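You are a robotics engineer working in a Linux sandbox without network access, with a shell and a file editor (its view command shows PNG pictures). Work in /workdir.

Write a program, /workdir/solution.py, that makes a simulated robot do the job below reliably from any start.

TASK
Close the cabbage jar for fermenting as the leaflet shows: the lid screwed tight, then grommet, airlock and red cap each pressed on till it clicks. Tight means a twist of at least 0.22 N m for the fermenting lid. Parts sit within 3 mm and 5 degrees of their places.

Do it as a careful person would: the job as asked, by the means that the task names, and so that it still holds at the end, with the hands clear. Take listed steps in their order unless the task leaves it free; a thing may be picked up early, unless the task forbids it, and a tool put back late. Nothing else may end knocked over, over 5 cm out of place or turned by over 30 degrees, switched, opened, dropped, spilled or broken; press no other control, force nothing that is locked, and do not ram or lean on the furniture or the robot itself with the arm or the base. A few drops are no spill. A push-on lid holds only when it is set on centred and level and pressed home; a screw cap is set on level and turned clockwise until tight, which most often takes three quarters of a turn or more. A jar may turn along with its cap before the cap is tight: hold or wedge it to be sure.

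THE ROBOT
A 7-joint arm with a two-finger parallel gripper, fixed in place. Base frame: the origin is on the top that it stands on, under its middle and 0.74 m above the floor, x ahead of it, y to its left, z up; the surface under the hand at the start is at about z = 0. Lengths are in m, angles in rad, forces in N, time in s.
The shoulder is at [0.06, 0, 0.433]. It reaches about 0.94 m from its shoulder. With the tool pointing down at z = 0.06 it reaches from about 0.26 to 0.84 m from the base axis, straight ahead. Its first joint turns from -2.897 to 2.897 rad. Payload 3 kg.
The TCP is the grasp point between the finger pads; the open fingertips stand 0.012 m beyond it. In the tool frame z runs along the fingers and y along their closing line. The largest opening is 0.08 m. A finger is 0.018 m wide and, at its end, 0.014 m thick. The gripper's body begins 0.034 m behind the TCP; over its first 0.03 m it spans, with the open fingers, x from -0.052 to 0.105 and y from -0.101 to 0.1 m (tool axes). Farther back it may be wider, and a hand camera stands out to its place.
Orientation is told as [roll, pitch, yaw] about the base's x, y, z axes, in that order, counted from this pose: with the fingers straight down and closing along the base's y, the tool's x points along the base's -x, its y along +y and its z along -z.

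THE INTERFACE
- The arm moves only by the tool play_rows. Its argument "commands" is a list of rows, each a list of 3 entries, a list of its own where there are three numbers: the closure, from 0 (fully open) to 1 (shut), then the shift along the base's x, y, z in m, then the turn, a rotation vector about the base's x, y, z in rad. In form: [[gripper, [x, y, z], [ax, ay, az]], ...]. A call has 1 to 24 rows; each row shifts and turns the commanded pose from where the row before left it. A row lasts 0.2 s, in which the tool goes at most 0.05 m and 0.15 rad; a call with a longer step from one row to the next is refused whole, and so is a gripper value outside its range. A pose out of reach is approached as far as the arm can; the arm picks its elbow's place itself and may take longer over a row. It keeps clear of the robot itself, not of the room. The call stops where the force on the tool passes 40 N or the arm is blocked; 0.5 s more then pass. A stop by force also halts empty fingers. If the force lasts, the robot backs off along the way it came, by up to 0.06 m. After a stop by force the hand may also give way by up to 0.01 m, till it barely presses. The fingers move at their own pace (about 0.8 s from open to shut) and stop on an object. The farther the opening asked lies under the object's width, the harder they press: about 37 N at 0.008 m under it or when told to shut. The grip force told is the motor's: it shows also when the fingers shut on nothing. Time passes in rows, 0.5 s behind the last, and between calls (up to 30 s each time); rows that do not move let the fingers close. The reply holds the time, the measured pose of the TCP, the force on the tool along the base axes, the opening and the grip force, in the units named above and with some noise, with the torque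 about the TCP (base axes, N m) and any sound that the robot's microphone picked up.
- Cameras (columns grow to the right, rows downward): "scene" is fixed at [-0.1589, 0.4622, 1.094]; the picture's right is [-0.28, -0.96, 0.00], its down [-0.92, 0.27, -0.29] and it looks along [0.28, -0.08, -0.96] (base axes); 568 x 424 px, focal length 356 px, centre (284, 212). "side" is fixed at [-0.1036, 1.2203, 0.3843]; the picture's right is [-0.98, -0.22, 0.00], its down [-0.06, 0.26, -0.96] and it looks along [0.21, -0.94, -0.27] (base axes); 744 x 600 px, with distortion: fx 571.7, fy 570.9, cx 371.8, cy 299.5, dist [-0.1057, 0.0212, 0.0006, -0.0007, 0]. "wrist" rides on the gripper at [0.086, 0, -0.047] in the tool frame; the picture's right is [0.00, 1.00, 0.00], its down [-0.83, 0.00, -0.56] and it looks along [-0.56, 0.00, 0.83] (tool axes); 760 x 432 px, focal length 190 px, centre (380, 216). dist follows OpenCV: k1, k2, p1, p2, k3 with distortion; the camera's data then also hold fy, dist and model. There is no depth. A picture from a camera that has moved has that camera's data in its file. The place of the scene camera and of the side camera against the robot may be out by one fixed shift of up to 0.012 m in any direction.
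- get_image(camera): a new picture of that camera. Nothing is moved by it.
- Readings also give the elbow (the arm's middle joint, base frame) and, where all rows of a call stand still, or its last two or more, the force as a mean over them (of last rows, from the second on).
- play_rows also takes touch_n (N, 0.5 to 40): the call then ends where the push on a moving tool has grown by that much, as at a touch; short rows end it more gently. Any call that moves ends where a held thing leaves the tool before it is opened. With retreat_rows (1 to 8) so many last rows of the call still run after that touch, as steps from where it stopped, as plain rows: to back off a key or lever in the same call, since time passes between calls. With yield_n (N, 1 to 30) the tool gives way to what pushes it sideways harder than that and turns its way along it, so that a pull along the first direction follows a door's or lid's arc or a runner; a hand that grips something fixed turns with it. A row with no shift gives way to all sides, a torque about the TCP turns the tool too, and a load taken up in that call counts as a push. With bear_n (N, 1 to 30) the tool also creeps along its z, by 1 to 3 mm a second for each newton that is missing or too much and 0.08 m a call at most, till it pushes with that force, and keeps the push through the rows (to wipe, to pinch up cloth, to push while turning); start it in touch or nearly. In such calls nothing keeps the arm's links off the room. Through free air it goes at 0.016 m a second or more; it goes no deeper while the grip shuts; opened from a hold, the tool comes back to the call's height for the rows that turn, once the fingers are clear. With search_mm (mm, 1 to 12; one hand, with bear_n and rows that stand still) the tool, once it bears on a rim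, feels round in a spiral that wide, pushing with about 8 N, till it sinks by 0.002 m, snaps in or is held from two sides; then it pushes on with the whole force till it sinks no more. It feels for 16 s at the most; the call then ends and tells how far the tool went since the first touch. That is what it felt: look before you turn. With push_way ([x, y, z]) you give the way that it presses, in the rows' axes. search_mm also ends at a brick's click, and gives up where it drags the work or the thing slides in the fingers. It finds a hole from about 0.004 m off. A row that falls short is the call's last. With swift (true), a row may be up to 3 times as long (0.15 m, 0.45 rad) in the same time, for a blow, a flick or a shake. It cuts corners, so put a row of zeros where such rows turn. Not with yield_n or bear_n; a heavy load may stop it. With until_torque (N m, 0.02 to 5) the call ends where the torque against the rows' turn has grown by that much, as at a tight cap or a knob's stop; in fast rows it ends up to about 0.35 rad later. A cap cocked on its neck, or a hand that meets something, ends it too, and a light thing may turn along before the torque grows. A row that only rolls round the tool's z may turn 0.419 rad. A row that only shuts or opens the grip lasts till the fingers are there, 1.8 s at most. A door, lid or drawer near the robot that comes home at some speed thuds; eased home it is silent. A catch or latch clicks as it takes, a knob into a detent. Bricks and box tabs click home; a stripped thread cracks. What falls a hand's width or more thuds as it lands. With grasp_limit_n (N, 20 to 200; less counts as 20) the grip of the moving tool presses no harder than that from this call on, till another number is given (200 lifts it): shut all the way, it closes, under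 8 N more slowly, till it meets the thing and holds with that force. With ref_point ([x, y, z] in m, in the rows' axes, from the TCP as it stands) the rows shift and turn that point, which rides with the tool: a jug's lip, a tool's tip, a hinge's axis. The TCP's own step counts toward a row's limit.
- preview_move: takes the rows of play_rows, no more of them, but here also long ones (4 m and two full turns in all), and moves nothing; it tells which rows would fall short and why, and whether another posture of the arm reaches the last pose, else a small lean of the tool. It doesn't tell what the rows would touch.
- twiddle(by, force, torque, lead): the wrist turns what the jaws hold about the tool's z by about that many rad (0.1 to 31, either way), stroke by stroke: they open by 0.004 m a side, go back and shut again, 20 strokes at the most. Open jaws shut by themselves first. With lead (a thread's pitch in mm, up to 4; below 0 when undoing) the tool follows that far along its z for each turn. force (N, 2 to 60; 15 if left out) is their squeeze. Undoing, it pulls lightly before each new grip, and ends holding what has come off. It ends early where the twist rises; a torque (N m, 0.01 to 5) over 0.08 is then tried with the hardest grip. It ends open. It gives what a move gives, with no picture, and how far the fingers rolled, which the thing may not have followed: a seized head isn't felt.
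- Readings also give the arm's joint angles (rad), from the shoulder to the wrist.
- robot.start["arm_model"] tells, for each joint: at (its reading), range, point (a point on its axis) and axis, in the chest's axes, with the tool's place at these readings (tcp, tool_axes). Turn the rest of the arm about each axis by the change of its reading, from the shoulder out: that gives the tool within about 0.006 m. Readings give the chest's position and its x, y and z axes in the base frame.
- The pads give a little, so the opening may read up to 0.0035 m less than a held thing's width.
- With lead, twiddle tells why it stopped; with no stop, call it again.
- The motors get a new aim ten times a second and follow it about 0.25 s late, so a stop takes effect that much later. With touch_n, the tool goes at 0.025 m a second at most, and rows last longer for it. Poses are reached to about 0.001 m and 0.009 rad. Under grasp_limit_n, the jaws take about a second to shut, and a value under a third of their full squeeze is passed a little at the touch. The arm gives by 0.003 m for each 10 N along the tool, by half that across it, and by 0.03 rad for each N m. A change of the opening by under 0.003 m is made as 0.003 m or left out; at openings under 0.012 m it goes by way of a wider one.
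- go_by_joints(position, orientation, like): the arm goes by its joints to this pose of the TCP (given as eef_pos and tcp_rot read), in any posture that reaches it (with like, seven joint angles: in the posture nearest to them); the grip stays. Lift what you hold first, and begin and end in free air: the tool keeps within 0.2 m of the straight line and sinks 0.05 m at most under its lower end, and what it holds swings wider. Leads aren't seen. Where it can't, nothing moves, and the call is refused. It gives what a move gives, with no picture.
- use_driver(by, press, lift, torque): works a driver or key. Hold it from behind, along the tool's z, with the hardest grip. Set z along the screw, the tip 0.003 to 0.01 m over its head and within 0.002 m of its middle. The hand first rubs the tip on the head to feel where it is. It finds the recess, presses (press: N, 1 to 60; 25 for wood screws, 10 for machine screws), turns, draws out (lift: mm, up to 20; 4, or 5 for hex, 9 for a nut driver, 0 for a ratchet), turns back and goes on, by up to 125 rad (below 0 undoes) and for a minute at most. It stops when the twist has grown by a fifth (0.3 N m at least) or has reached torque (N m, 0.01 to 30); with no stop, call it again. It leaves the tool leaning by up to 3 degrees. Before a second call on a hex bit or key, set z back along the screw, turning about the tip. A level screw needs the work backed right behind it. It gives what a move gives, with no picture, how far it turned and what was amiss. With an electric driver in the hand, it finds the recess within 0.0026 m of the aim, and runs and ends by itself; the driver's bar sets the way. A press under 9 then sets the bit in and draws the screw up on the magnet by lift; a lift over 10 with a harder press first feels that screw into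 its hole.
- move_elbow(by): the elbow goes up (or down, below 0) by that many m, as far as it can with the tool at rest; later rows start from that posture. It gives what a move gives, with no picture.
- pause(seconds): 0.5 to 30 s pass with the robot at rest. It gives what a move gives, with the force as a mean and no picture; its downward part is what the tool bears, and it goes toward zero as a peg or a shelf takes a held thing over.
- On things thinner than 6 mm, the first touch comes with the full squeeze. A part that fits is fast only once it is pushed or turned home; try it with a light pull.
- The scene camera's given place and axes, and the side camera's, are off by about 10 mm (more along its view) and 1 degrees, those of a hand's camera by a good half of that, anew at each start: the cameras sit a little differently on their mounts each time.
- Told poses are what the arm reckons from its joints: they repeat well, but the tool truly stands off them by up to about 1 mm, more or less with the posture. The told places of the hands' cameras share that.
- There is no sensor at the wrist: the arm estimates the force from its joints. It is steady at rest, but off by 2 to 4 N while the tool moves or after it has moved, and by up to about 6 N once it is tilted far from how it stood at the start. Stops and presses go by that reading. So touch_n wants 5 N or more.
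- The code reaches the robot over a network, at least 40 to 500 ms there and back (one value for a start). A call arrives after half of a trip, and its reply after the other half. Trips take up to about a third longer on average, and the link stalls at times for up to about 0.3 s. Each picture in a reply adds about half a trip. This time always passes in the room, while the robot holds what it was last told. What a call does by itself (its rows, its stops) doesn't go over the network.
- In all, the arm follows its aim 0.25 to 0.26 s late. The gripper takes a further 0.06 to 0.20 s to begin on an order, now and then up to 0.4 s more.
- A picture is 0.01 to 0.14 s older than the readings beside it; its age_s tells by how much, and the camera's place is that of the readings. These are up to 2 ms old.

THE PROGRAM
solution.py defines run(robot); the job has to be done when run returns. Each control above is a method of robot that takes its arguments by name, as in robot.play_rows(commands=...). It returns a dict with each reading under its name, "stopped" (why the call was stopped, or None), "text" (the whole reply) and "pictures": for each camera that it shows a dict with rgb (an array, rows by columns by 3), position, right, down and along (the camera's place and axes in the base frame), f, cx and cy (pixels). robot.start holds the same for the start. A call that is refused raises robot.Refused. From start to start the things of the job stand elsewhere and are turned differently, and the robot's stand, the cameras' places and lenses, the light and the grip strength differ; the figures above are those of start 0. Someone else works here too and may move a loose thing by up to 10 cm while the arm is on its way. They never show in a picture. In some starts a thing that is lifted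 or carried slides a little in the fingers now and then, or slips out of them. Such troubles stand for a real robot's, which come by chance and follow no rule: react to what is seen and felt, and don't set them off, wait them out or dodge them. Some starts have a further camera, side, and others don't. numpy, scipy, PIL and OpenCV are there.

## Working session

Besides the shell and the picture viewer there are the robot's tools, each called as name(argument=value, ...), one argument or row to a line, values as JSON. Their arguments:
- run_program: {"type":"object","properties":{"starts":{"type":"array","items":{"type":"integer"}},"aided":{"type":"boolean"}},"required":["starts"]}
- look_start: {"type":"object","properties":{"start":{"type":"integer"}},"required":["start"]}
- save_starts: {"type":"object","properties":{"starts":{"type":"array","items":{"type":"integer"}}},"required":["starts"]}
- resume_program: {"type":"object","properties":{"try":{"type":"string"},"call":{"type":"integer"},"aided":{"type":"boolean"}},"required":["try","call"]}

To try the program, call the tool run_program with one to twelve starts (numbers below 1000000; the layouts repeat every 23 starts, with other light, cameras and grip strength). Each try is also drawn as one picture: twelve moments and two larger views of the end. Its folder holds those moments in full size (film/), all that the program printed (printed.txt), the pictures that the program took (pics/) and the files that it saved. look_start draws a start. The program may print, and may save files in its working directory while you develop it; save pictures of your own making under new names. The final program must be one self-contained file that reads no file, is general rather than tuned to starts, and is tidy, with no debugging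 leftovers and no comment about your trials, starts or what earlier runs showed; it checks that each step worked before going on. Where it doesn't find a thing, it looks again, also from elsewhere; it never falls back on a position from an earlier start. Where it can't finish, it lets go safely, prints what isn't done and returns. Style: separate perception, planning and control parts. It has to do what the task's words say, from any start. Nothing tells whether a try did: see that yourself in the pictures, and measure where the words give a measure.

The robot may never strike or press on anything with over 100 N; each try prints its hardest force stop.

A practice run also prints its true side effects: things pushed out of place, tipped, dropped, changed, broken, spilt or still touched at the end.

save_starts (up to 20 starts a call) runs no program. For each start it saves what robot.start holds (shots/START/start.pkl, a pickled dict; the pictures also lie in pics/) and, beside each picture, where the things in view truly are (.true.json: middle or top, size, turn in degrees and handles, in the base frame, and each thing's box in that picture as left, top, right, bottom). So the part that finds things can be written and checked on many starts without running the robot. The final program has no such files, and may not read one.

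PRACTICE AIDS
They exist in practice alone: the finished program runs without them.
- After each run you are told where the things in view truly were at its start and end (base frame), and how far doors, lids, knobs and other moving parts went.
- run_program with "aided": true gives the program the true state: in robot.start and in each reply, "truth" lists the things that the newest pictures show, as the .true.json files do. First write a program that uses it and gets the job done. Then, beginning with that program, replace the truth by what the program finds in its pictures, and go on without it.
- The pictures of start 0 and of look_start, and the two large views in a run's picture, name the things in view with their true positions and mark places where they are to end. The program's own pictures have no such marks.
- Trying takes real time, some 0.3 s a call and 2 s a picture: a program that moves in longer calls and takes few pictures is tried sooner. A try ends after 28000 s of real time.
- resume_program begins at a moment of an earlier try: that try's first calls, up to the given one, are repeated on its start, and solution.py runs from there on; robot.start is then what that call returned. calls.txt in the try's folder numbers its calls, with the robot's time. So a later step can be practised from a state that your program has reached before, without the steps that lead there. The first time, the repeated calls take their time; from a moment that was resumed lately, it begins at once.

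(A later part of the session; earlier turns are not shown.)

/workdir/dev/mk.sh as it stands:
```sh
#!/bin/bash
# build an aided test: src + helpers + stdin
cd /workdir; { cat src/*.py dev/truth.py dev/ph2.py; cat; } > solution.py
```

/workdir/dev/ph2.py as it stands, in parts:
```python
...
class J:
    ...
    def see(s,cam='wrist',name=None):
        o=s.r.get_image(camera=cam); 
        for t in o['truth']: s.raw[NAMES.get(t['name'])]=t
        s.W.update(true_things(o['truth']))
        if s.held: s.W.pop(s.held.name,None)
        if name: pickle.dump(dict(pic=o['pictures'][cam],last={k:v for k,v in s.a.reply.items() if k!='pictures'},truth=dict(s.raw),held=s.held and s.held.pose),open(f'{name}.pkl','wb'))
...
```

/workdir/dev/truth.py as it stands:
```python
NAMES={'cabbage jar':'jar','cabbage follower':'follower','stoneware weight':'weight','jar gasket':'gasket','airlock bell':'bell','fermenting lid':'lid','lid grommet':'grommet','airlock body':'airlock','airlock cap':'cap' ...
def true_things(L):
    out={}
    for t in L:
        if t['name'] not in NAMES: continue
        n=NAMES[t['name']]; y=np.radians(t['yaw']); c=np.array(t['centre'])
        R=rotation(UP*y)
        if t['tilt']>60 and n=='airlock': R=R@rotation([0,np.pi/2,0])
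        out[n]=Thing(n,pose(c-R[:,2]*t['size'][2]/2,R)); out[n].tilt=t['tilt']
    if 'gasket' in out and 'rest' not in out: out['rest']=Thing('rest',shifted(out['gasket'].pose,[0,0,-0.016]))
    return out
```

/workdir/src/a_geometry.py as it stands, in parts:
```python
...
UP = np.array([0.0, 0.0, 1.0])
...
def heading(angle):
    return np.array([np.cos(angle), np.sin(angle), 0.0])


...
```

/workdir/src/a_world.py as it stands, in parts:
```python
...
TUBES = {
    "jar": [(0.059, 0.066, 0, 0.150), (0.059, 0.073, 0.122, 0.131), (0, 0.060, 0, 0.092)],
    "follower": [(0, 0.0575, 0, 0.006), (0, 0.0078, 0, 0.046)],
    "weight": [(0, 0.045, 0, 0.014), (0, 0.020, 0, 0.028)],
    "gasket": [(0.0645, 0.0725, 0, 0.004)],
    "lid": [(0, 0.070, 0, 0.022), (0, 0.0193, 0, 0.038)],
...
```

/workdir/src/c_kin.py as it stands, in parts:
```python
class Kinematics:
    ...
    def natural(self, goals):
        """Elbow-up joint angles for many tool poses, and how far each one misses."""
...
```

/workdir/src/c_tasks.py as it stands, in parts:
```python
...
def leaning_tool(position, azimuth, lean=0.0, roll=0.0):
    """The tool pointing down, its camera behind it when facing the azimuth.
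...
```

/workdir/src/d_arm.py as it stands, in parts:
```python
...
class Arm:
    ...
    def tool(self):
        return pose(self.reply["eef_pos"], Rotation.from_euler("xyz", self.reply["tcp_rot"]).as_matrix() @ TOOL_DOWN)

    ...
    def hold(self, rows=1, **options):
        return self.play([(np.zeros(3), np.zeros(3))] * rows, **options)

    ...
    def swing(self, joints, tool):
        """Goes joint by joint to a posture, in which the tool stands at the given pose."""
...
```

View /workdir/dev/v.png

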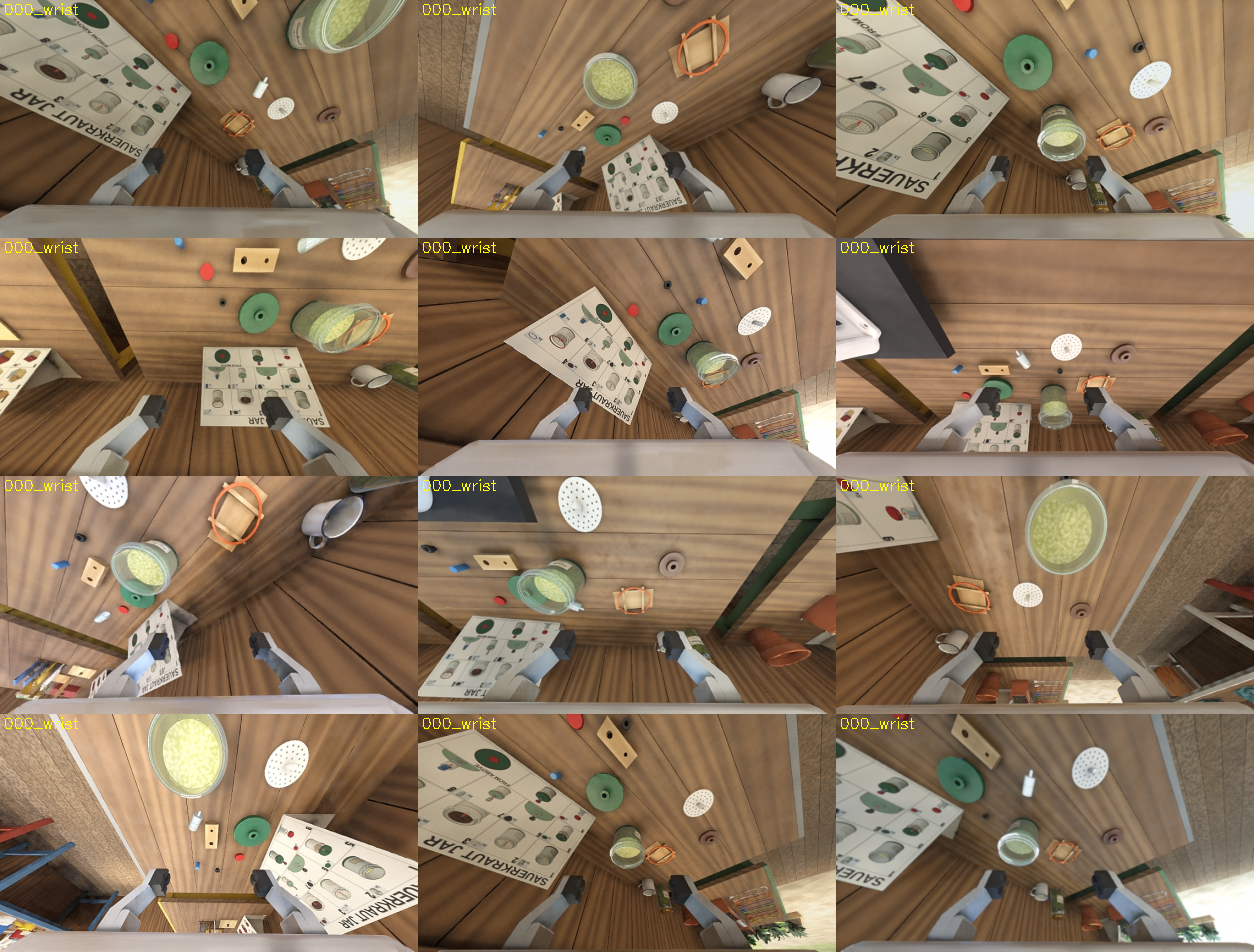

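```bash
cd /workdir; ls runs/021_start13/pics | head -5; cat runs/021_start13/pics/$(ls runs/021_start13/pics | grep json | head -1); df -h . | tail -1; dev/mk.sh <<'E'
def run(robot):
    j=J(robot); a=j.a; views=[]
    def go(tool):
        q,miss=j.K.natural(tool)
        try: a.swing(q[0],tool)
        except Setback as e: print('fail',e,np.round(q[0],2),miss); return
        a.hold(2); o=robot.get_image(camera='wrist')
        for t in o['truth']: j.raw[NAMES.get(t['name'],t['name'])]=t
        p=dict(o['pictures']['wrist']); ok,png=cv2.imencode('.png',p['rgb']); p['rgb']=png
        views.append(dict(pic=p,tool=a.tool,joints=a.joints,truth=o['truth']))
    b0=np.arctan2(a.tool[1,3],a.tool[0,3])
    bs=np.radians([-80,-40,0,40,80])
    for b in (bs if b0<0 else bs[::-1]):
        go(leaning_tool(heading(b)*0.42+UP*0.42,b,np.radians(-22)))
    c=np.mean([t['centre'] for n,t in j.raw.items() if n in TUBES],axis=0); b=np.arctan2(c[1],c[0])
    for yaw,lean,r in [(-100,-20,.5),(-50,0,.5),(0,-30,.55),(50,0,.5),(100,-20,.5),(0,10,.42)]:
        go(leaning_tool(heading(b)*r+UP*0.34,b+np.radians(yaw),np.radians(lean)))
    j.see('scene')
    pickle.dump(dict(views=views,truth=j.raw,start={k:(v if k!='pictures' else {c:{x:y for x,y in p.items() if x!='rgb'} for c,p in v.items()}) for k,v in robot.start.items()}),open('survey.pkl','wb'))
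    print(len(views),[n for n in ('block','rest','leaflet') if n not in j.raw])
E
```

```text
302_wrist.json
302_wrist.png
303_scene.json
303_scene.png
304_wrist.json
{"position": [0.4268, -0.0151, 0.3388], "right": [-0.0282, 0.9996, 0.0036], "down": [0.8276, 0.0213, 0.561], "along": [0.5606, 0.0188, -0.8278], "f": 190.3, "cx": 380.0, "cy": 216.0, "age_s": 0.046}/dev/vda        252G  1.9G   80G   3% /
```

run_program(
  starts=[23,24,25,26,27,28,29,30,31,32,33,34],
  aided=true,
)

```text
start 23: the program ran to its end; ended at 37 s after 35 calls; force stops 0; side effects: none; picture: runs/022_start23/film.png
truly, at the start (base frame, m): cabbage jar middle [0.301, 0.401, 0.075], turned 179.0 degrees; cabbage follower middle [0.205, 0.611, 0.023], turned 84.0 degrees; stoneware weight middle [-0.009, 0.607, 0.014], turned -89.0 degrees; jar gasket middle [0.4, 0.6, 0.018], turned -111.0 degrees; airlock bell middle [0.295, -0.019, 0.018], turned 96.0 degrees; fermenting lid middle [0.376, 0.231, 0.019], turned -98.0 degrees; lid grommet middle [0.155, 0.397, 0.009], turned -143.0 degrees; airlock body middle [0.192, -0.027, 0.018], turned 5.0 degrees; airlock cap middle [0.155, 0.293, 0.006], turned -43.0 degrees; gasket rest middle [0.4, 0.6, 0.008], turned -111.0 degrees; airlock block middle [0.21, 0.14, 0.012], turned -90.0 degrees; sauerkraut leaflet middle [0.585, 0.156, 0.133], turned -87.0 degrees
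truly, at the end (base frame, m): cabbage jar middle [0.301, 0.401, 0.075], turned 179.0 degrees; cabbage follower middle [0.205, 0.611, 0.023], turned 84.0 degrees; stoneware weight middle [-0.009, 0.607, 0.014], turned -89.0 degrees; jar gasket middle [0.4, 0.6, 0.018], turned -111.0 degrees; airlock bell middle [0.295, -0.019, 0.018], turned 96.0 degrees; fermenting lid middle [0.376, 0.231, 0.019], turned -98.0 degrees; lid grommet middle [0.155, 0.397, 0.009], turned -143.0 degrees; airlock body middle [0.192, -0.027, 0.018], turned 5.0 degrees; airlock cap middle [0.155, 0.293, 0.006], turned -43.0 degrees; airlock block middle [0.21, 0.14, 0.012], turned -90.0 degrees
11 []

start 24: the program ran to its end; ended at 35 s after 35 calls; force stops 0; side effects: none; picture: runs/022_start24/film.png
truly, at the start (base frame, m): cabbage jar middle [0.383, 0.254, 0.075], turned 30.0 degrees; cabbage follower middle [0.68, 0.282, 0.023], turned -153.0 degrees; stoneware weight middle [0.711, 0.522, 0.014], turned -83.0 degrees; jar gasket middle [0.768, 0.095, 0.018], turned -128.0 degrees; airlock bell middle [0.329, -0.219, 0.018], turned -61.0 degrees; fermenting lid middle [0.497, -0.05, 0.019], turned -173.0 degrees; lid grommet middle [0.301, -0.158, 0.009], turned 38.0 degrees; airlock body middle [0.575, 0.158, 0.018], turned -15.0 degrees; airlock cap middle [0.427, -0.173, 0.006], turned -139.0 degrees; airlock block middle [0.318, 0.021, 0.012], turned -135.0 degrees; gasket rest middle [0.768, 0.095, 0.008], turned -128.0 degrees
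truly, at the end (base frame, m): cabbage jar middle [0.383, 0.254, 0.075], turned 30.0 degrees; cabbage follower middle [0.68, 0.282, 0.023], turned -153.0 degrees; stoneware weight middle [0.711, 0.522, 0.014], turned -83.0 degrees; jar gasket middle [0.768, 0.095, 0.018], turned -128.0 degrees; airlock bell middle [0.329, -0.219, 0.018], turned -61.0 degrees; fermenting lid middle [0.497, -0.05, 0.019], turned -173.0 degrees; lid grommet middle [0.301, -0.158, 0.009], turned 38.0 degrees; airlock body middle [0.575, 0.158, 0.018], turned -15.0 degrees; airlock cap middle [0.427, -0.173, 0.006], turned -139.0 degrees; airlock block middle [0.318, 0.021, 0.012], turned -135.0 degrees
11 []

start 25: the program ran to its end; ended at 38 s after 35 calls; force stops 0; side effects: none; picture: runs/022_start25/film.png
truly, at the start (base frame, m): cabbage jar middle [0.416, -0.09, 0.075], turned 156.0 degrees; cabbage follower middle [0.578, 0.126, 0.023], turned 92.0 degrees; stoneware weight middle [0.196, 0.075, 0.014], turned -142.0 degrees; jar gasket middle [0.34, 0.185, 0.018], turned -61.0 degrees; airlock bell middle [0.699, -0.471, 0.018], turned 60.0 degrees; fermenting lid middle [0.714, -0.143, 0.019], turned -30.0 degrees; lid grommet middle [0.67, -0.371, 0.009], turned 143.0 degrees; airlock body middle [0.829, -0.305, 0.018], turned -45.0 degrees; airlock cap middle [0.621, -0.052, 0.006], turned -153.0 degrees; gasket rest middle [0.34, 0.185, 0.008], turned -61.0 degrees
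truly, at the end (base frame, m): cabbage jar middle [0.416, -0.09, 0.075], turned 156.0 degrees; cabbage follower middle [0.578, 0.126, 0.023], turned 92.0 degrees; stoneware weight middle [0.196, 0.075, 0.014], turned -142.0 degrees; jar gasket middle [0.34, 0.185, 0.018], turned -61.0 degrees; airlock bell middle [0.699, -0.471, 0.018], turned 60.0 degrees; fermenting lid middle [0.714, -0.143, 0.019], turned -30.0 degrees; lid grommet middle [0.67, -0.371, 0.009], turned 143.0 degrees; airlock body middle [0.829, -0.305, 0.018], turned -45.0 degrees; airlock cap middle [0.621, -0.052, 0.006], turned -153.0 degrees; airlock block middle [0.615, -0.247, 0.012], turned -45.0 degrees; gasket rest middle [0.34, 0.185, 0.008], turned -61.0 degrees
11 ['leaflet']

start 26: the program ran to its end; ended at 40 s after 35 calls; force stops 0; side effects: none; picture: runs/022_start26/film.png
truly, at the start (base frame, m): cabbage jar middle [0.681, 0.118, 0.075], turned -72.0 degrees; cabbage follower middle [0.537, 0.405, 0.023], turned 116.0 degrees; stoneware weight middle [0.715, 0.531, 0.014], turned 38.0 degrees; jar gasket middle [0.774, 0.381, 0.018], turned -140.0 degrees; airlock bell middle [0.459, 0.191, 0.018], turned -114.0 degrees; fermenting lid middle [0.49, 0.021, 0.019], turned -134.0 degrees; lid grommet middle [0.446, 0.319, 0.009], turned -89.0 degrees; airlock body middle [0.195, 0.122, 0.018], turned -79.0 degrees; airlock cap middle [0.358, -0.115, 0.006], turned 122.0 degrees; airlock block middle [0.318, 0.092, 0.012], turned -135.0 degrees
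truly, at the end (base frame, m): cabbage jar middle [0.681, 0.118, 0.075], turned -72.0 degrees; cabbage follower middle [0.537, 0.405, 0.023], turned 116.0 degrees; stoneware weight middle [0.715, 0.531, 0.014], turned 38.0 degrees; jar gasket middle [0.774, 0.381, 0.018], turned -140.0 degrees; airlock bell middle [0.459, 0.191, 0.018], turned -114.0 degrees; fermenting lid middle [0.49, 0.021, 0.019], turned -134.0 degrees; lid grommet middle [0.446, 0.319, 0.009], turned -89.0 degrees; airlock body middle [0.195, 0.122, 0.018], turned -79.0 degrees; airlock cap middle [0.358, -0.115, 0.006], turned 122.0 degrees; airlock block middle [0.318, 0.092, 0.012], turned -135.0 degrees
11 ['rest']

start 27: the program ran to its end; ended at 39 s after 35 calls; force stops 0; side effects: none; picture: runs/022_start27/film.png
truly, at the start (base frame, m): cabbage jar middle [0.424, 0.144, 0.075], turned 98.0 degrees; cabbage follower middle [0.197, 0.18, 0.023], turned -114.0 degrees; stoneware weight middle [0.251, 0.387, 0.014], turned -7.0 degrees; jar gasket middle [0.473, 0.382, 0.018], turned -70.0 degrees; airlock bell middle [0.223, -0.32, 0.018], turned 30.0 degrees; fermenting lid middle [0.407, -0.058, 0.019], turned 52.0 degrees; lid grommet middle [0.368, -0.192, 0.009], turned -51.0 degrees; airlock body middle [0.21, 0.044, 0.018], turned -62.0 degrees; airlock cap middle [0.286, -0.247, 0.006], turned 24.0 degrees; airlock block middle [0.26, -0.11, 0.012], turned -90.0 degrees
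truly, at the end (base frame, m): cabbage jar middle [0.424, 0.144, 0.075], turned 98.0 degrees; cabbage follower middle [0.197, 0.18, 0.023], turned -114.0 degrees; stoneware weight middle [0.251, 0.387, 0.014], turned -7.0 degrees; jar gasket middle [0.473, 0.382, 0.018], turned -70.0 degrees; airlock bell middle [0.223, -0.32, 0.018], turned 30.0 degrees; fermenting lid middle [0.407, -0.058, 0.019], turned 52.0 degrees; lid grommet middle [0.368, -0.192, 0.009], turned -51.0 degrees; airlock body middle [0.21, 0.044, 0.018], turned -62.0 degrees; airlock cap middle [0.286, -0.247, 0.006], turned 24.0 degrees; sauerkraut leaflet middle [0.644, -0.053, 0.133], turned -89.0 degrees; airlock block middle [0.26, -0.11, 0.012], turned -90.0 degrees
11 ['rest']

start 28: the program ran to its end; ended at 36 s after 35 calls; force stops 0; side effects: none; picture: runs/022_start28/film.png
truly, at the start (base frame, m): cabbage jar middle [0.62, 0.17, 0.075], turned -168.0 degrees; cabbage follower middle [0.471, 0.341, 0.023], turned -49.0 degrees; stoneware weight middle [0.665, 0.456, 0.014], turned -7.0 degrees; jar gasket middle [0.795, 0.325, 0.018], turned -152.0 degrees; airlock bell middle [0.391, 0.084, 0.018], turned 77.0 degrees; fermenting lid middle [0.502, 0.015, 0.019], turned -132.0 degrees; lid grommet middle [0.342, -0.048, 0.009], turned 130.0 degrees; airlock body middle [0.218, 0.046, 0.018], turned -24.0 degrees; airlock cap middle [0.424, -0.163, 0.006], turned -123.0 degrees; airlock block middle [0.277, 0.163, 0.012], turned -120.0 degrees; sauerkraut leaflet middle [0.572, -0.256, 0.133], turned -145.0 degrees
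truly, at the end (base frame, m): cabbage jar middle [0.62, 0.17, 0.075], turned -168.0 degrees; cabbage follower middle [0.471, 0.341, 0.023], turned -49.0 degrees; stoneware weight middle [0.665, 0.456, 0.014], turned -7.0 degrees; jar gasket middle [0.795, 0.325, 0.018], turned -152.0 degrees; airlock bell middle [0.391, 0.084, 0.018], turned 77.0 degrees; fermenting lid middle [0.502, 0.015, 0.019], turned -132.0 degrees; lid grommet middle [0.342, -0.048, 0.009], turned 130.0 degrees; airlock body middle [0.218, 0.046, 0.018], turned -24.0 degrees; airlock cap middle [0.424, -0.163, 0.006], turned -123.0 degrees; airlock block middle [0.277, 0.163, 0.012], turned -120.0 degrees
11 ['rest']

start 29: the program ran to its end; ended at 41 s after 35 calls; force stops 0; side effects: none; picture: runs/022_start29/film.png
truly, at the start (base frame, m): cabbage jar middle [0.43, 0.543, 0.075], turned 108.0 degrees; cabbage follower middle [0.166, 0.58, 0.023], turned 160.0 degrees; stoneware weight middle [0.192, 0.804, 0.014], turned -120.0 degrees; jar gasket middle [0.369, 0.743, 0.018], turned -90.0 degrees; airlock bell middle [0.26, 0.136, 0.018], turned -154.0 degrees; fermenting lid middle [0.392, 0.268, 0.019], turned 101.0 degrees; lid grommet middle [0.276, 0.564, 0.009], turned -154.0 degrees; airlock body middle [0.206, 0.41, 0.018], turned 28.0 degrees; airlock cap middle [0.45, 0.084, 0.006], turned -38.0 degrees; sauerkraut leaflet middle [0.614, 0.205, 0.133], turned -93.0 degrees; airlock block middle [0.26, 0.29, 0.012], turned -90.0 degrees
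truly, at the end (base frame, m): cabbage jar middle [0.43, 0.543, 0.075], turned 108.0 degrees; cabbage follower middle [0.166, 0.58, 0.023], turned 160.0 degrees; stoneware weight middle [0.192, 0.804, 0.014], turned -120.0 degrees; jar gasket middle [0.369, 0.743, 0.018], turned -90.0 degrees; airlock bell middle [0.26, 0.136, 0.018], turned -154.0 degrees; fermenting lid middle [0.392, 0.268, 0.019], turned 101.0 degrees; lid grommet middle [0.276, 0.564, 0.009], turned -154.0 degrees; airlock body middle [0.206, 0.41, 0.018], turned 28.0 degrees; airlock cap middle [0.45, 0.084, 0.006], turned -38.0 degrees; airlock block middle [0.26, 0.29, 0.012], turned -90.0 degrees
11 []

start 30: the program ran to its end; ended at 44 s after 35 calls; force stops 0; side effects: none; picture: runs/022_start30/film.png
truly, at the start (base frame, m): cabbage jar middle [0.425, 0.15, 0.075], turned -111.0 degrees; cabbage follower middle [0.224, 0.053, 0.023], turned 171.0 degrees; stoneware weight middle [0.029, 0.403, 0.014], turned -121.0 degrees; jar gasket middle [0.3, 0.406, 0.018], turned -29.0 degrees; airlock bell middle [0.442, -0.204, 0.018], turned -126.0 degrees; fermenting lid middle [0.575, 0.022, 0.019], turned -35.0 degrees; lid grommet middle [0.356, -0.083, 0.009], turned 0.0 degrees; airlock body middle [0.709, -0.207, 0.018], turned 122.0 degrees; airlock cap middle [0.665, -0.086, 0.006], turned -140.0 degrees; airlock block middle [0.474, -0.106, 0.012], turned -45.0 degrees; sauerkraut leaflet middle [0.818, 0.057, 0.133], turned -44.0 degrees
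truly, at the end (base frame, m): cabbage jar middle [0.425, 0.15, 0.075], turned -111.0 degrees; cabbage follower middle [0.224, 0.053, 0.023], turned 171.0 degrees; stoneware weight middle [0.029, 0.403, 0.014], turned -121.0 degrees; jar gasket middle [0.3, 0.406, 0.018], turned -29.0 degrees; airlock bell middle [0.442, -0.204, 0.018], turned -126.0 degrees; fermenting lid middle [0.575, 0.022, 0.019], turned -35.0 degrees; lid grommet middle [0.356, -0.083, 0.009], turned 0.0 degrees; airlock body middle [0.709, -0.207, 0.018], turned 122.0 degrees; airlock cap middle [0.665, -0.086, 0.006], turned -140.0 degrees; airlock block middle [0.474, -0.106, 0.012], turned -45.0 degrees
11 []

start 31: the program ran to its end; ended at 48 s after 35 calls; force stops 0; side effects: none; picture: runs/022_start31/film.png
truly, at the start (base frame, m): cabbage jar middle [0.312, 0.211, 0.075], turned -96.0 degrees; cabbage follower middle [0.111, 0.304, 0.023], turned -75.0 degrees; stoneware weight middle [0.266, 0.59, 0.014], turned -105.0 degrees; jar gasket middle [0.424, 0.464, 0.018], turned -84.0 degrees; airlock bell middle [0.281, -0.156, 0.018], turned 53.0 degrees; fermenting lid middle [0.377, 0.035, 0.019], turned -95.0 degrees; lid grommet middle [0.22, -0.211, 0.009], turned -138.0 degrees; airlock body middle [0.452, 0.205, 0.018], turned -119.0 degrees; airlock cap middle [0.434, -0.127, 0.006], turned -17.0 degrees; sauerkraut leaflet middle [0.65, -0.129, 0.133], turned -96.0 degrees; airlock block middle [0.26, -0.01, 0.012], turned -90.0 degrees
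truly, at the end (base frame, m): cabbage jar middle [0.312, 0.211, 0.075], turned -96.0 degrees; cabbage follower middle [0.111, 0.304, 0.023], turned -75.0 degrees; stoneware weight middle [0.266, 0.59, 0.014], turned -105.0 degrees; jar gasket middle [0.424, 0.464, 0.018], turned -84.0 degrees; airlock bell middle [0.281, -0.156, 0.018], turned 53.0 degrees; fermenting lid middle [0.377, 0.035, 0.019], turned -95.0 degrees; lid grommet middle [0.22, -0.211, 0.009], turned -138.0 degrees; airlock body middle [0.452, 0.205, 0.018], turned -119.0 degrees; airlock cap middle [0.434, -0.127, 0.006], turned -17.0 degrees; airlock block middle [0.26, -0.01, 0.012], turned -90.0 degrees; gasket rest middle [0.424, 0.464, 0.008], turned -84.0 degrees
11 []

start 32: the program ran to its end; ended at 40 s after 35 calls; force stops 0; side effects: none; picture: runs/022_start32/film.png
truly, at the start (base frame, m): cabbage jar middle [0.448, -0.143, 0.075], turned -178.0 degrees; cabbage follower middle [0.659, -0.248, 0.023], turned -5.0 degrees; stoneware weight middle [0.742, -0.03, 0.014], turned 111.0 degrees; jar gasket middle [0.662, -0.468, 0.018], turned 167.0 degrees; airlock bell middle [0.269, -0.041, 0.018], turned 128.0 degrees; fermenting lid middle [0.221, -0.392, 0.019], turned 2.0 degrees; lid grommet middle [0.342, -0.132, 0.009], turned 178.0 degrees; airlock body middle [0.267, -0.187, 0.045], turned -42.0 degrees; airlock cap middle [0.023, -0.348, 0.006], turned 163.0 degrees
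truly, at the end (base frame, m): cabbage jar middle [0.448, -0.143, 0.075], turned -178.0 degrees; cabbage follower middle [0.659, -0.248, 0.023], turned -5.0 degrees; stoneware weight middle [0.742, -0.03, 0.014], turned 111.0 degrees; jar gasket middle [0.662, -0.468, 0.018], turned 167.0 degrees; airlock bell middle [0.269, -0.041, 0.018], turned 128.0 degrees; fermenting lid middle [0.221, -0.392, 0.019], turned 2.0 degrees; lid grommet middle [0.342, -0.132, 0.009], turned 178.0 degrees; airlock body middle [0.267, -0.187, 0.045], turned -42.0 degrees; airlock cap middle [0.023, -0.348, 0.006], turned 163.0 degrees; airlock block middle [0.275, -0.218, 0.012], turned -171.0 degrees
11 []

start 33: the program ran to its end; ended at 49 s after 35 calls; force stops 0; side effects: none; picture: runs/022_start33/film.png
truly, at the start (base frame, m): cabbage jar middle [0.403, -0.139, 0.075], turned 86.0 degrees; cabbage follower middle [0.417, 0.119, 0.023], turned 19.0 degrees; stoneware weight middle [0.174, -0.209, 0.014], turned -97.0 degrees; jar gasket middle [0.204, 0.167, 0.018], turned 20.0 degrees; airlock bell middle [0.842, -0.157, 0.018], turned 144.0 degrees; fermenting lid middle [0.64, 0.07, 0.019], turned 0.0 degrees; lid grommet middle [0.887, -0.053, 0.009], turned -141.0 degrees; airlock body middle [0.587, -0.148, 0.018], turned -24.0 degrees; airlock cap middle [0.789, 0.048, 0.006], turned 120.0 degrees; airlock block middle [0.66, -0.09, 0.012], turned 0.0 degrees
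truly, at the end (base frame, m): cabbage jar middle [0.403, -0.139, 0.075], turned 86.0 degrees; cabbage follower middle [0.417, 0.119, 0.023], turned 19.0 degrees; stoneware weight middle [0.174, -0.209, 0.014], turned -97.0 degrees; jar gasket middle [0.204, 0.167, 0.018], turned 20.0 degrees; airlock bell middle [0.842, -0.157, 0.018], turned 144.0 degrees; fermenting lid middle [0.64, 0.07, 0.019], turned 0.0 degrees; lid grommet middle [0.887, -0.053, 0.009], turned -141.0 degrees; airlock body middle [0.587, -0.148, 0.018], turned -24.0 degrees; airlock cap middle [0.789, 0.048, 0.006], turned 120.0 degrees; airlock block middle [0.66, -0.09, 0.012], turned 0.0 degrees; gasket rest middle [0.204, 0.167, 0.008], turned 20.0 degrees
11 ['leaflet']

start 34: the program ran to its end; ended at 38 s after 35 calls; force stops 0; side effects: none; picture: runs/022_start34/film.png
truly, at the start (base frame, m): cabbage jar middle [0.739, 0.048, 0.075], turned -153.0 degrees; cabbage follower middle [0.577, 0.34, 0.023], turned 129.0 degrees; stoneware weight middle [0.749, 0.457, 0.014], turned -95.0 degrees; jar gasket middle [0.866, 0.231, 0.018], turned -131.0 degrees; airlock bell middle [0.468, -0.196, 0.018], turned 63.0 degrees; fermenting lid middle [0.531, -0.035, 0.019], turned 100.0 degrees; lid grommet middle [0.342, 0.047, 0.009], turned -52.0 degrees; airlock body middle [0.292, -0.195, 0.018], turned -84.0 degrees; airlock cap middle [0.33, -0.096, 0.006], turned -80.0 degrees; airlock block middle [0.389, 0.021, 0.012], turned -135.0 degrees; sauerkraut leaflet middle [0.561, -0.31, 0.133], turned -133.0 degrees
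truly, at the end (base frame, m): cabbage jar middle [0.739, 0.048, 0.075], turned -153.0 degrees; cabbage follower middle [0.577, 0.34, 0.023], turned 129.0 degrees; stoneware weight middle [0.749, 0.457, 0.014], turned -95.0 degrees; jar gasket middle [0.866, 0.231, 0.018], turned -131.0 degrees; airlock bell middle [0.468, -0.196, 0.018], turned 63.0 degrees; fermenting lid middle [0.531, -0.035, 0.019], turned 100.0 degrees; lid grommet middle [0.342, 0.047, 0.009], turned -52.0 degrees; airlock body middle [0.292, -0.195, 0.018], turned -84.0 degrees; airlock cap middle [0.33, -0.096, 0.006], turned -80.0 degrees; airlock block middle [0.389, 0.021, 0.012], turned -135.0 degrees
11 ['rest']
```

run_program(
  starts=[35,36,37,38,39,40,41,42,43,44,45],
  aided=true,
)

```text
start 35: the program ran to its end; ended at 36 s after 35 calls; force stops 0; side effects: none; picture: runs/023_start35/film.png
truly, at the start (base frame, m): cabbage jar middle [0.689, 0.12, 0.075], turned -54.0 degrees; cabbage follower middle [0.451, 0.361, 0.023], turned -131.0 degrees; stoneware weight middle [0.721, 0.53, 0.014], turned -68.0 degrees; jar gasket middle [0.818, 0.308, 0.018], turned -116.0 degrees; airlock bell middle [0.298, -0.02, 0.018], turned 155.0 degrees; fermenting lid middle [0.486, -0.069, 0.019], turned 130.0 degrees; lid grommet middle [0.615, -0.03, 0.009], turned 76.0 degrees; airlock body middle [0.489, 0.16, 0.018], turned -17.0 degrees; airlock cap middle [0.316, -0.166, 0.006], turned -107.0 degrees; airlock block middle [0.389, 0.021, 0.012], turned -135.0 degrees
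truly, at the end (base frame, m): cabbage jar middle [0.689, 0.12, 0.075], turned -54.0 degrees; cabbage follower middle [0.451, 0.361, 0.023], turned -131.0 degrees; stoneware weight middle [0.721, 0.53, 0.014], turned -68.0 degrees; jar gasket middle [0.818, 0.308, 0.018], turned -116.0 degrees; airlock bell middle [0.298, -0.02, 0.018], turned 155.0 degrees; fermenting lid middle [0.486, -0.069, 0.019], turned 130.0 degrees; lid grommet middle [0.615, -0.03, 0.009], turned 76.0 degrees; airlock body middle [0.489, 0.16, 0.018], turned -17.0 degrees; airlock cap middle [0.316, -0.166, 0.006], turned -107.0 degrees; airlock block middle [0.389, 0.021, 0.012], turned -135.0 degrees
11 ['rest']

start 36: the program ran to its end; ended at 46 s after 35 calls; force stops 0; side effects: none; picture: runs/023_start36/film.png
truly, at the start (base frame, m): cabbage jar middle [0.509, -0.013, 0.075], turned 128.0 degrees; cabbage follower middle [0.369, 0.239, 0.023], turned -166.0 degrees; stoneware weight middle [0.585, 0.309, 0.014], turned -52.0 degrees; jar gasket middle [0.736, 0.075, 0.018], turned -111.0 degrees; airlock bell middle [0.378, -0.046, 0.018], turned -130.0 degrees; fermenting lid middle [0.375, -0.219, 0.019], turned -135.0 degrees; lid grommet middle [0.217, -0.312, 0.009], turned -16.0 degrees; airlock body middle [0.241, -0.048, 0.018], turned 49.0 degrees; airlock cap middle [0.23, -0.228, 0.006], turned -44.0 degrees; airlock block middle [0.247, -0.12, 0.012], turned -135.0 degrees; gasket rest middle [0.736, 0.075, 0.008], turned -111.0 degrees; sauerkraut leaflet middle [0.487, -0.396, 0.133], turned -129.0 degrees
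truly, at the end (base frame, m): cabbage jar middle [0.509, -0.013, 0.075], turned 128.0 degrees; cabbage follower middle [0.369, 0.239, 0.023], turned -166.0 degrees; stoneware weight middle [0.585, 0.309, 0.014], turned -52.0 degrees; jar gasket middle [0.736, 0.075, 0.018], turned -111.0 degrees; airlock bell middle [0.378, -0.046, 0.018], turned -130.0 degrees; fermenting lid middle [0.375, -0.219, 0.019], turned -135.0 degrees; lid grommet middle [0.217, -0.312, 0.009], turned -16.0 degrees; airlock body middle [0.241, -0.048, 0.018], turned 49.0 degrees; airlock cap middle [0.23, -0.228, 0.006], turned -44.0 degrees; airlock block middle [0.247, -0.12, 0.012], turned -135.0 degrees; sauerkraut leaflet middle [0.487, -0.396, 0.133], turned -129.0 degrees
11 []

start 37: the program ran to its end; ended at 42 s after 35 calls; force stops 0; side effects: none; picture: runs/023_start37/film.png
truly, at the start (base frame, m): cabbage jar middle [0.528, -0.041, 0.075], turned 83.0 degrees; cabbage follower middle [0.391, 0.195, 0.023], turned -171.0 degrees; stoneware weight middle [0.529, 0.307, 0.014], turned 134.0 degrees; jar gasket middle [0.756, 0.052, 0.018], turned -105.0 degrees; airlock bell middle [0.298, -0.023, 0.018], turned 102.0 degrees; fermenting lid middle [0.425, -0.205, 0.019], turned -134.0 degrees; lid grommet middle [0.248, -0.336, 0.009], turned 69.0 degrees; airlock body middle [0.272, 0.076, 0.018], turned 152.0 degrees; airlock cap middle [0.246, -0.249, 0.006], turned 130.0 degrees; gasket rest middle [0.756, 0.052, 0.008], turned -105.0 degrees
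truly, at the end (base frame, m): cabbage jar middle [0.528, -0.041, 0.075], turned 83.0 degrees; cabbage follower middle [0.391, 0.195, 0.023], turned -171.0 degrees; stoneware weight middle [0.529, 0.307, 0.014], turned 134.0 degrees; jar gasket middle [0.756, 0.052, 0.018], turned -105.0 degrees; airlock bell middle [0.298, -0.023, 0.018], turned 102.0 degrees; fermenting lid middle [0.425, -0.205, 0.019], turned -134.0 degrees; lid grommet middle [0.248, -0.336, 0.009], turned 69.0 degrees; airlock body middle [0.272, 0.076, 0.018], turned 152.0 degrees; airlock cap middle [0.246, -0.249, 0.006], turned 130.0 degrees; airlock block middle [0.247, -0.12, 0.012], turned -135.0 degrees
11 []

start 38: the program ran to its end; ended at 36 s after 35 calls; force stops 0; side effects: none; picture: runs/023_start38/film.png
truly, at the start (base frame, m): cabbage jar middle [0.406, 0.235, 0.075], turned 57.0 degrees; cabbage follower middle [0.606, 0.312, 0.023], turned -119.0 degrees; stoneware weight middle [0.761, 0.454, 0.014], turned -136.0 degrees; jar gasket middle [0.846, 0.182, 0.018], turned -130.0 degrees; airlock bell middle [0.34, 0.064, 0.018], turned 101.0 degrees; fermenting lid middle [0.519, -0.074, 0.019], turned -135.0 degrees; lid grommet middle [0.603, 0.07, 0.009], turned -13.0 degrees; airlock body middle [0.515, 0.116, 0.018], turned 118.0 degrees; airlock cap middle [0.296, -0.122, 0.006], turned 34.0 degrees; airlock block middle [0.389, 0.021, 0.012], turned -135.0 degrees
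truly, at the end (base frame, m): cabbage jar middle [0.406, 0.235, 0.075], turned 57.0 degrees; cabbage follower middle [0.606, 0.312, 0.023], turned -119.0 degrees; stoneware weight middle [0.761, 0.454, 0.014], turned -136.0 degrees; jar gasket middle [0.846, 0.182, 0.018], turned -130.0 degrees; airlock bell middle [0.34, 0.064, 0.018], turned 101.0 degrees; fermenting lid middle [0.519, -0.074, 0.019], turned -135.0 degrees; lid grommet middle [0.603, 0.07, 0.009], turned -13.0 degrees; airlock body middle [0.515, 0.116, 0.018], turned 118.0 degrees; airlock cap middle [0.296, -0.122, 0.006], turned 34.0 degrees; airlock block middle [0.389, 0.021, 0.012], turned -135.0 degrees
11 ['rest']

start 39: the program ran to its end; ended at 45 s after 35 calls; force stops 0; side effects: none; picture: runs/023_start39/film.png
truly, at the start (base frame, m): cabbage jar middle [0.343, -0.195, 0.075], turned -14.0 degrees; cabbage follower middle [0.261, 0.049, 0.023], turned -170.0 degrees; stoneware weight middle [0.204, 0.201, 0.014], turned 27.0 degrees; jar gasket middle [0.545, 0.02, 0.018], turned -124.0 degrees; airlock bell middle [0.24, -0.548, 0.018], turned 114.0 degrees; fermenting lid middle [0.32, -0.435, 0.019], turned 101.0 degrees; lid grommet middle [0.208, -0.247, 0.009], turned 110.0 degrees; airlock body middle [0.187, -0.56, 0.018], turned 2.0 degrees; airlock cap middle [0.489, -0.538, 0.006], turned -121.0 degrees; airlock block middle [0.184, -0.425, 0.012], turned -93.0 degrees
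truly, at the end (base frame, m): cabbage jar middle [0.343, -0.195, 0.075], turned -14.0 degrees; cabbage follower middle [0.261, 0.049, 0.023], turned -170.0 degrees; stoneware weight middle [0.204, 0.201, 0.014], turned 27.0 degrees; jar gasket middle [0.545, 0.02, 0.018], turned -124.0 degrees; airlock bell middle [0.24, -0.548, 0.018], turned 114.0 degrees; fermenting lid middle [0.32, -0.435, 0.019], turned 101.0 degrees; lid grommet middle [0.208, -0.247, 0.009], turned 110.0 degrees; airlock body middle [0.187, -0.56, 0.018], turned 2.0 degrees; airlock cap middle [0.489, -0.538, 0.006], turned -121.0 degrees; airlock block middle [0.184, -0.425, 0.012], turned -93.0 degrees
11 []

start 40: the program ran to its end; ended at 42 s after 35 calls; force stops 0; side effects: none; picture: runs/023_start40/film.png
truly, at the start (base frame, m): cabbage jar middle [0.429, -0.361, 0.075], turned 61.0 degrees; cabbage follower middle [0.119, -0.214, 0.023], turned 66.0 degrees; stoneware weight middle [0.276, 0.079, 0.014], turned -121.0 degrees; jar gasket middle [0.449, -0.117, 0.018], turned -65.0 degrees; airlock bell middle [0.371, -0.75, 0.018], turned -100.0 degrees; fermenting lid middle [0.365, -0.599, 0.019], turned -85.0 degrees; lid grommet middle [0.217, -0.352, 0.009], turned -7.0 degrees; airlock body middle [0.18, -0.44, 0.018], turned 43.0 degrees; airlock cap middle [0.136, -0.652, 0.006], turned 8.0 degrees; airlock block middle [0.15, -0.487, 0.012], turned -59.0 degrees
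truly, at the end (base frame, m): cabbage jar middle [0.429, -0.361, 0.075], turned 61.0 degrees; cabbage follower middle [0.119, -0.214, 0.023], turned 66.0 degrees; stoneware weight middle [0.276, 0.079, 0.014], turned -121.0 degrees; jar gasket middle [0.449, -0.117, 0.018], turned -65.0 degrees; airlock bell middle [0.371, -0.75, 0.018], turned -100.0 degrees; fermenting lid middle [0.365, -0.599, 0.019], turned -85.0 degrees; lid grommet middle [0.217, -0.352, 0.009], turned -7.0 degrees; airlock body middle [0.18, -0.44, 0.018], turned 43.0 degrees; airlock cap middle [0.136, -0.652, 0.006], turned 8.0 degrees; airlock block middle [0.15, -0.487, 0.012], turned -59.0 degrees; gasket rest middle [0.449, -0.117, 0.008], turned -65.0 degrees
11 ['leaflet']

start 41: the program ran to its end; ended at 36 s after 35 calls; force stops 0; side effects: none; picture: runs/023_start41/film.png
truly, at the start (base frame, m): cabbage jar middle [0.353, -0.09, 0.075], turned 144.0 degrees; cabbage follower middle [0.565, 0.129, 0.023], turned -103.0 degrees; stoneware weight middle [0.473, 0.311, 0.014], turned -81.0 degrees; jar gasket middle [0.691, -0.084, 0.018], turned -166.0 degrees; airlock bell middle [0.028, -0.218, 0.018], turned -110.0 degrees; fermenting lid middle [0.281, -0.303, 0.019], turned 110.0 degrees; lid grommet middle [0.459, -0.227, 0.009], turned 1.0 degrees; airlock body middle [0.326, 0.128, 0.018], turned 148.0 degrees; airlock cap middle [0.067, -0.322, 0.006], turned -3.0 degrees
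truly, at the end (base frame, m): cabbage jar middle [0.353, -0.09, 0.075], turned 144.0 degrees; cabbage follower middle [0.565, 0.129, 0.023], turned -103.0 degrees; stoneware weight middle [0.473, 0.311, 0.014], turned -81.0 degrees; jar gasket middle [0.691, -0.084, 0.018], turned -166.0 degrees; airlock bell middle [0.028, -0.218, 0.018], turned -110.0 degrees; fermenting lid middle [0.281, -0.303, 0.019], turned 110.0 degrees; lid grommet middle [0.459, -0.227, 0.009], turned 1.0 degrees; airlock body middle [0.326, 0.128, 0.018], turned 148.0 degrees; airlock cap middle [0.067, -0.322, 0.006], turned -3.0 degrees; airlock block middle [0.177, -0.191, 0.012], turned -135.0 degrees; gasket rest middle [0.691, -0.084, 0.008], turned -166.0 degrees
11 []

start 42: the program ran to its end; ended at 38 s after 35 calls; force stops 0; side effects: none; picture: runs/023_start42/film.png
truly, at the start (base frame, m): cabbage jar middle [0.315, 0.313, 0.075], turned -93.0 degrees; cabbage follower middle [0.116, 0.279, 0.023], turned 26.0 degrees; stoneware weight middle [0.186, 0.509, 0.014], turned 169.0 degrees; jar gasket middle [0.359, 0.58, 0.018], turned -70.0 degrees; airlock bell middle [0.479, -0.129, 0.018], turned -89.0 degrees; fermenting lid middle [0.504, 0.355, 0.019], turned 87.0 degrees; lid grommet middle [0.484, -0.029, 0.009], turned -43.0 degrees; airlock body middle [0.327, 0.143, 0.018], turned 9.0 degrees; airlock cap middle [0.46, -0.062, 0.006], turned 99.0 degrees; sauerkraut leaflet middle [0.671, 0.039, 0.133], turned -89.0 degrees
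truly, at the end (base frame, m): cabbage jar middle [0.315, 0.313, 0.075], turned -93.0 degrees; cabbage follower middle [0.116, 0.279, 0.023], turned 26.0 degrees; stoneware weight middle [0.186, 0.509, 0.014], turned 169.0 degrees; jar gasket middle [0.359, 0.58, 0.018], turned -70.0 degrees; airlock bell middle [0.479, -0.129, 0.018], turned -89.0 degrees; fermenting lid middle [0.504, 0.355, 0.019], turned 87.0 degrees; lid grommet middle [0.484, -0.029, 0.009], turned -43.0 degrees; airlock body middle [0.327, 0.143, 0.018], turned 9.0 degrees; airlock cap middle [0.46, -0.062, 0.006], turned 99.0 degrees; airlock block middle [0.232, 0.088, 0.012], turned -110.0 degrees; sauerkraut leaflet middle [0.671, 0.039, 0.133], turned -89.0 degrees
11 ['rest']

start 43: the program ran to its end; ended at 41 s after 35 calls; force stops 0; side effects: none; picture: runs/023_start43/film.png
truly, at the start (base frame, m): cabbage jar middle [0.384, 0.086, 0.075], turned -84.0 degrees; cabbage follower middle [0.231, 0.268, 0.023], turned -147.0 degrees; stoneware weight middle [0.238, 0.513, 0.014], turned -165.0 degrees; jar gasket middle [0.444, 0.363, 0.018], turned -51.0 degrees; airlock bell middle [0.249, -0.266, 0.018], turned -43.0 degrees; fermenting lid middle [0.402, -0.11, 0.019], turned -124.0 degrees; lid grommet middle [0.36, -0.256, 0.009], turned -103.0 degrees; airlock body middle [0.244, 0.103, 0.018], turned -162.0 degrees; airlock cap middle [0.395, -0.325, 0.006], turned 140.0 degrees; sauerkraut leaflet middle [0.621, -0.236, 0.133], turned -88.0 degrees; airlock block middle [0.26, -0.11, 0.012], turned -90.0 degrees
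truly, at the end (base frame, m): cabbage jar middle [0.384, 0.086, 0.075], turned -84.0 degrees; cabbage follower middle [0.231, 0.268, 0.023], turned -147.0 degrees; stoneware weight middle [0.238, 0.513, 0.014], turned -165.0 degrees; jar gasket middle [0.444, 0.363, 0.018], turned -51.0 degrees; airlock bell middle [0.249, -0.266, 0.018], turned -43.0 degrees; fermenting lid middle [0.402, -0.11, 0.019], turned -124.0 degrees; lid grommet middle [0.36, -0.256, 0.009], turned -103.0 degrees; airlock body middle [0.244, 0.103, 0.018], turned -162.0 degrees; airlock cap middle [0.395, -0.325, 0.006], turned 140.0 degrees; airlock block middle [0.26, -0.11, 0.012], turned -90.0 degrees; sauerkraut leaflet middle [0.621, -0.236, 0.133], turned -88.0 degrees
11 []

start 44: the program ran to its end; ended at 37 s after 35 calls; force stops 0; side effects: none; picture: runs/023_start44/film.png
truly, at the start (base frame, m): cabbage jar middle [0.12, 0.424, 0.075], turned 45.0 degrees; cabbage follower middle [0.339, 0.545, 0.023], turned 152.0 degrees; stoneware weight middle [0.106, 0.779, 0.014], turned -63.0 degrees; jar gasket middle [0.338, 0.778, 0.018], turned -74.0 degrees; airlock bell middle [0.369, 0.012, 0.018], turned -138.0 degrees; fermenting lid middle [0.37, 0.26, 0.019], turned -90.0 degrees; lid grommet middle [0.268, 0.109, 0.009], turned -78.0 degrees; airlock body middle [0.278, 0.399, 0.018], turned 73.0 degrees; airlock cap middle [0.343, 0.128, 0.006], turned 89.0 degrees
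truly, at the end (base frame, m): cabbage jar middle [0.12, 0.424, 0.075], turned 45.0 degrees; cabbage follower middle [0.339, 0.545, 0.023], turned 152.0 degrees; stoneware weight middle [0.106, 0.779, 0.014], turned -63.0 degrees; jar gasket middle [0.338, 0.778, 0.018], turned -74.0 degrees; airlock bell middle [0.369, 0.012, 0.018], turned -138.0 degrees; fermenting lid middle [0.37, 0.26, 0.019], turned -90.0 degrees; lid grommet middle [0.268, 0.109, 0.009], turned -78.0 degrees; airlock body middle [0.278, 0.399, 0.018], turned 73.0 degrees; airlock cap middle [0.343, 0.128, 0.006], turned 89.0 degrees; airlock block middle [0.21, 0.24, 0.012], turned -90.0 degrees
11 ['rest']

start 45: the program ran to its end; ended at 44 s after 35 calls; force stops 0; side effects: none; picture: runs/023_start45/film.png
truly, at the start (base frame, m): cabbage jar middle [0.318, 0.411, 0.075], turned 141.0 degrees; cabbage follower middle [0.17, 0.616, 0.023], turned 3.0 degrees; stoneware weight middle [0.126, 0.786, 0.014], turned 39.0 degrees; jar gasket middle [0.331, 0.691, 0.018], turned -93.0 degrees; airlock bell middle [0.184, 0.395, 0.018], turned 24.0 degrees; fermenting lid middle [0.289, 0.176, 0.019], turned -6.0 degrees; lid grommet middle [0.289, -0.029, 0.009], turned -55.0 degrees; airlock body middle [0.08, 0.394, 0.018], turned -138.0 degrees; airlock cap middle [0.313, 0.042, 0.006], turned 154.0 degrees; sauerkraut leaflet middle [0.563, 0.142, 0.133], turned -90.0 degrees; airlock block middle [0.16, 0.19, 0.012], turned -90.0 degrees
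truly, at the end (base frame, m): cabbage jar middle [0.318, 0.411, 0.075], turned 141.0 degrees; cabbage follower middle [0.17, 0.616, 0.023], turned 3.0 degrees; stoneware weight middle [0.126, 0.786, 0.014], turned 39.0 degrees; jar gasket middle [0.331, 0.691, 0.018], turned -93.0 degrees; airlock bell middle [0.184, 0.395, 0.018], turned 24.0 degrees; fermenting lid middle [0.289, 0.176, 0.019], turned -6.0 degrees; lid grommet middle [0.289, -0.029, 0.009], turned -55.0 degrees; airlock body middle [0.08, 0.394, 0.018], turned -138.0 degrees; airlock cap middle [0.313, 0.042, 0.006], turned 154.0 degrees; airlock block middle [0.16, 0.19, 0.012], turned -90.0 degrees
11 []
```

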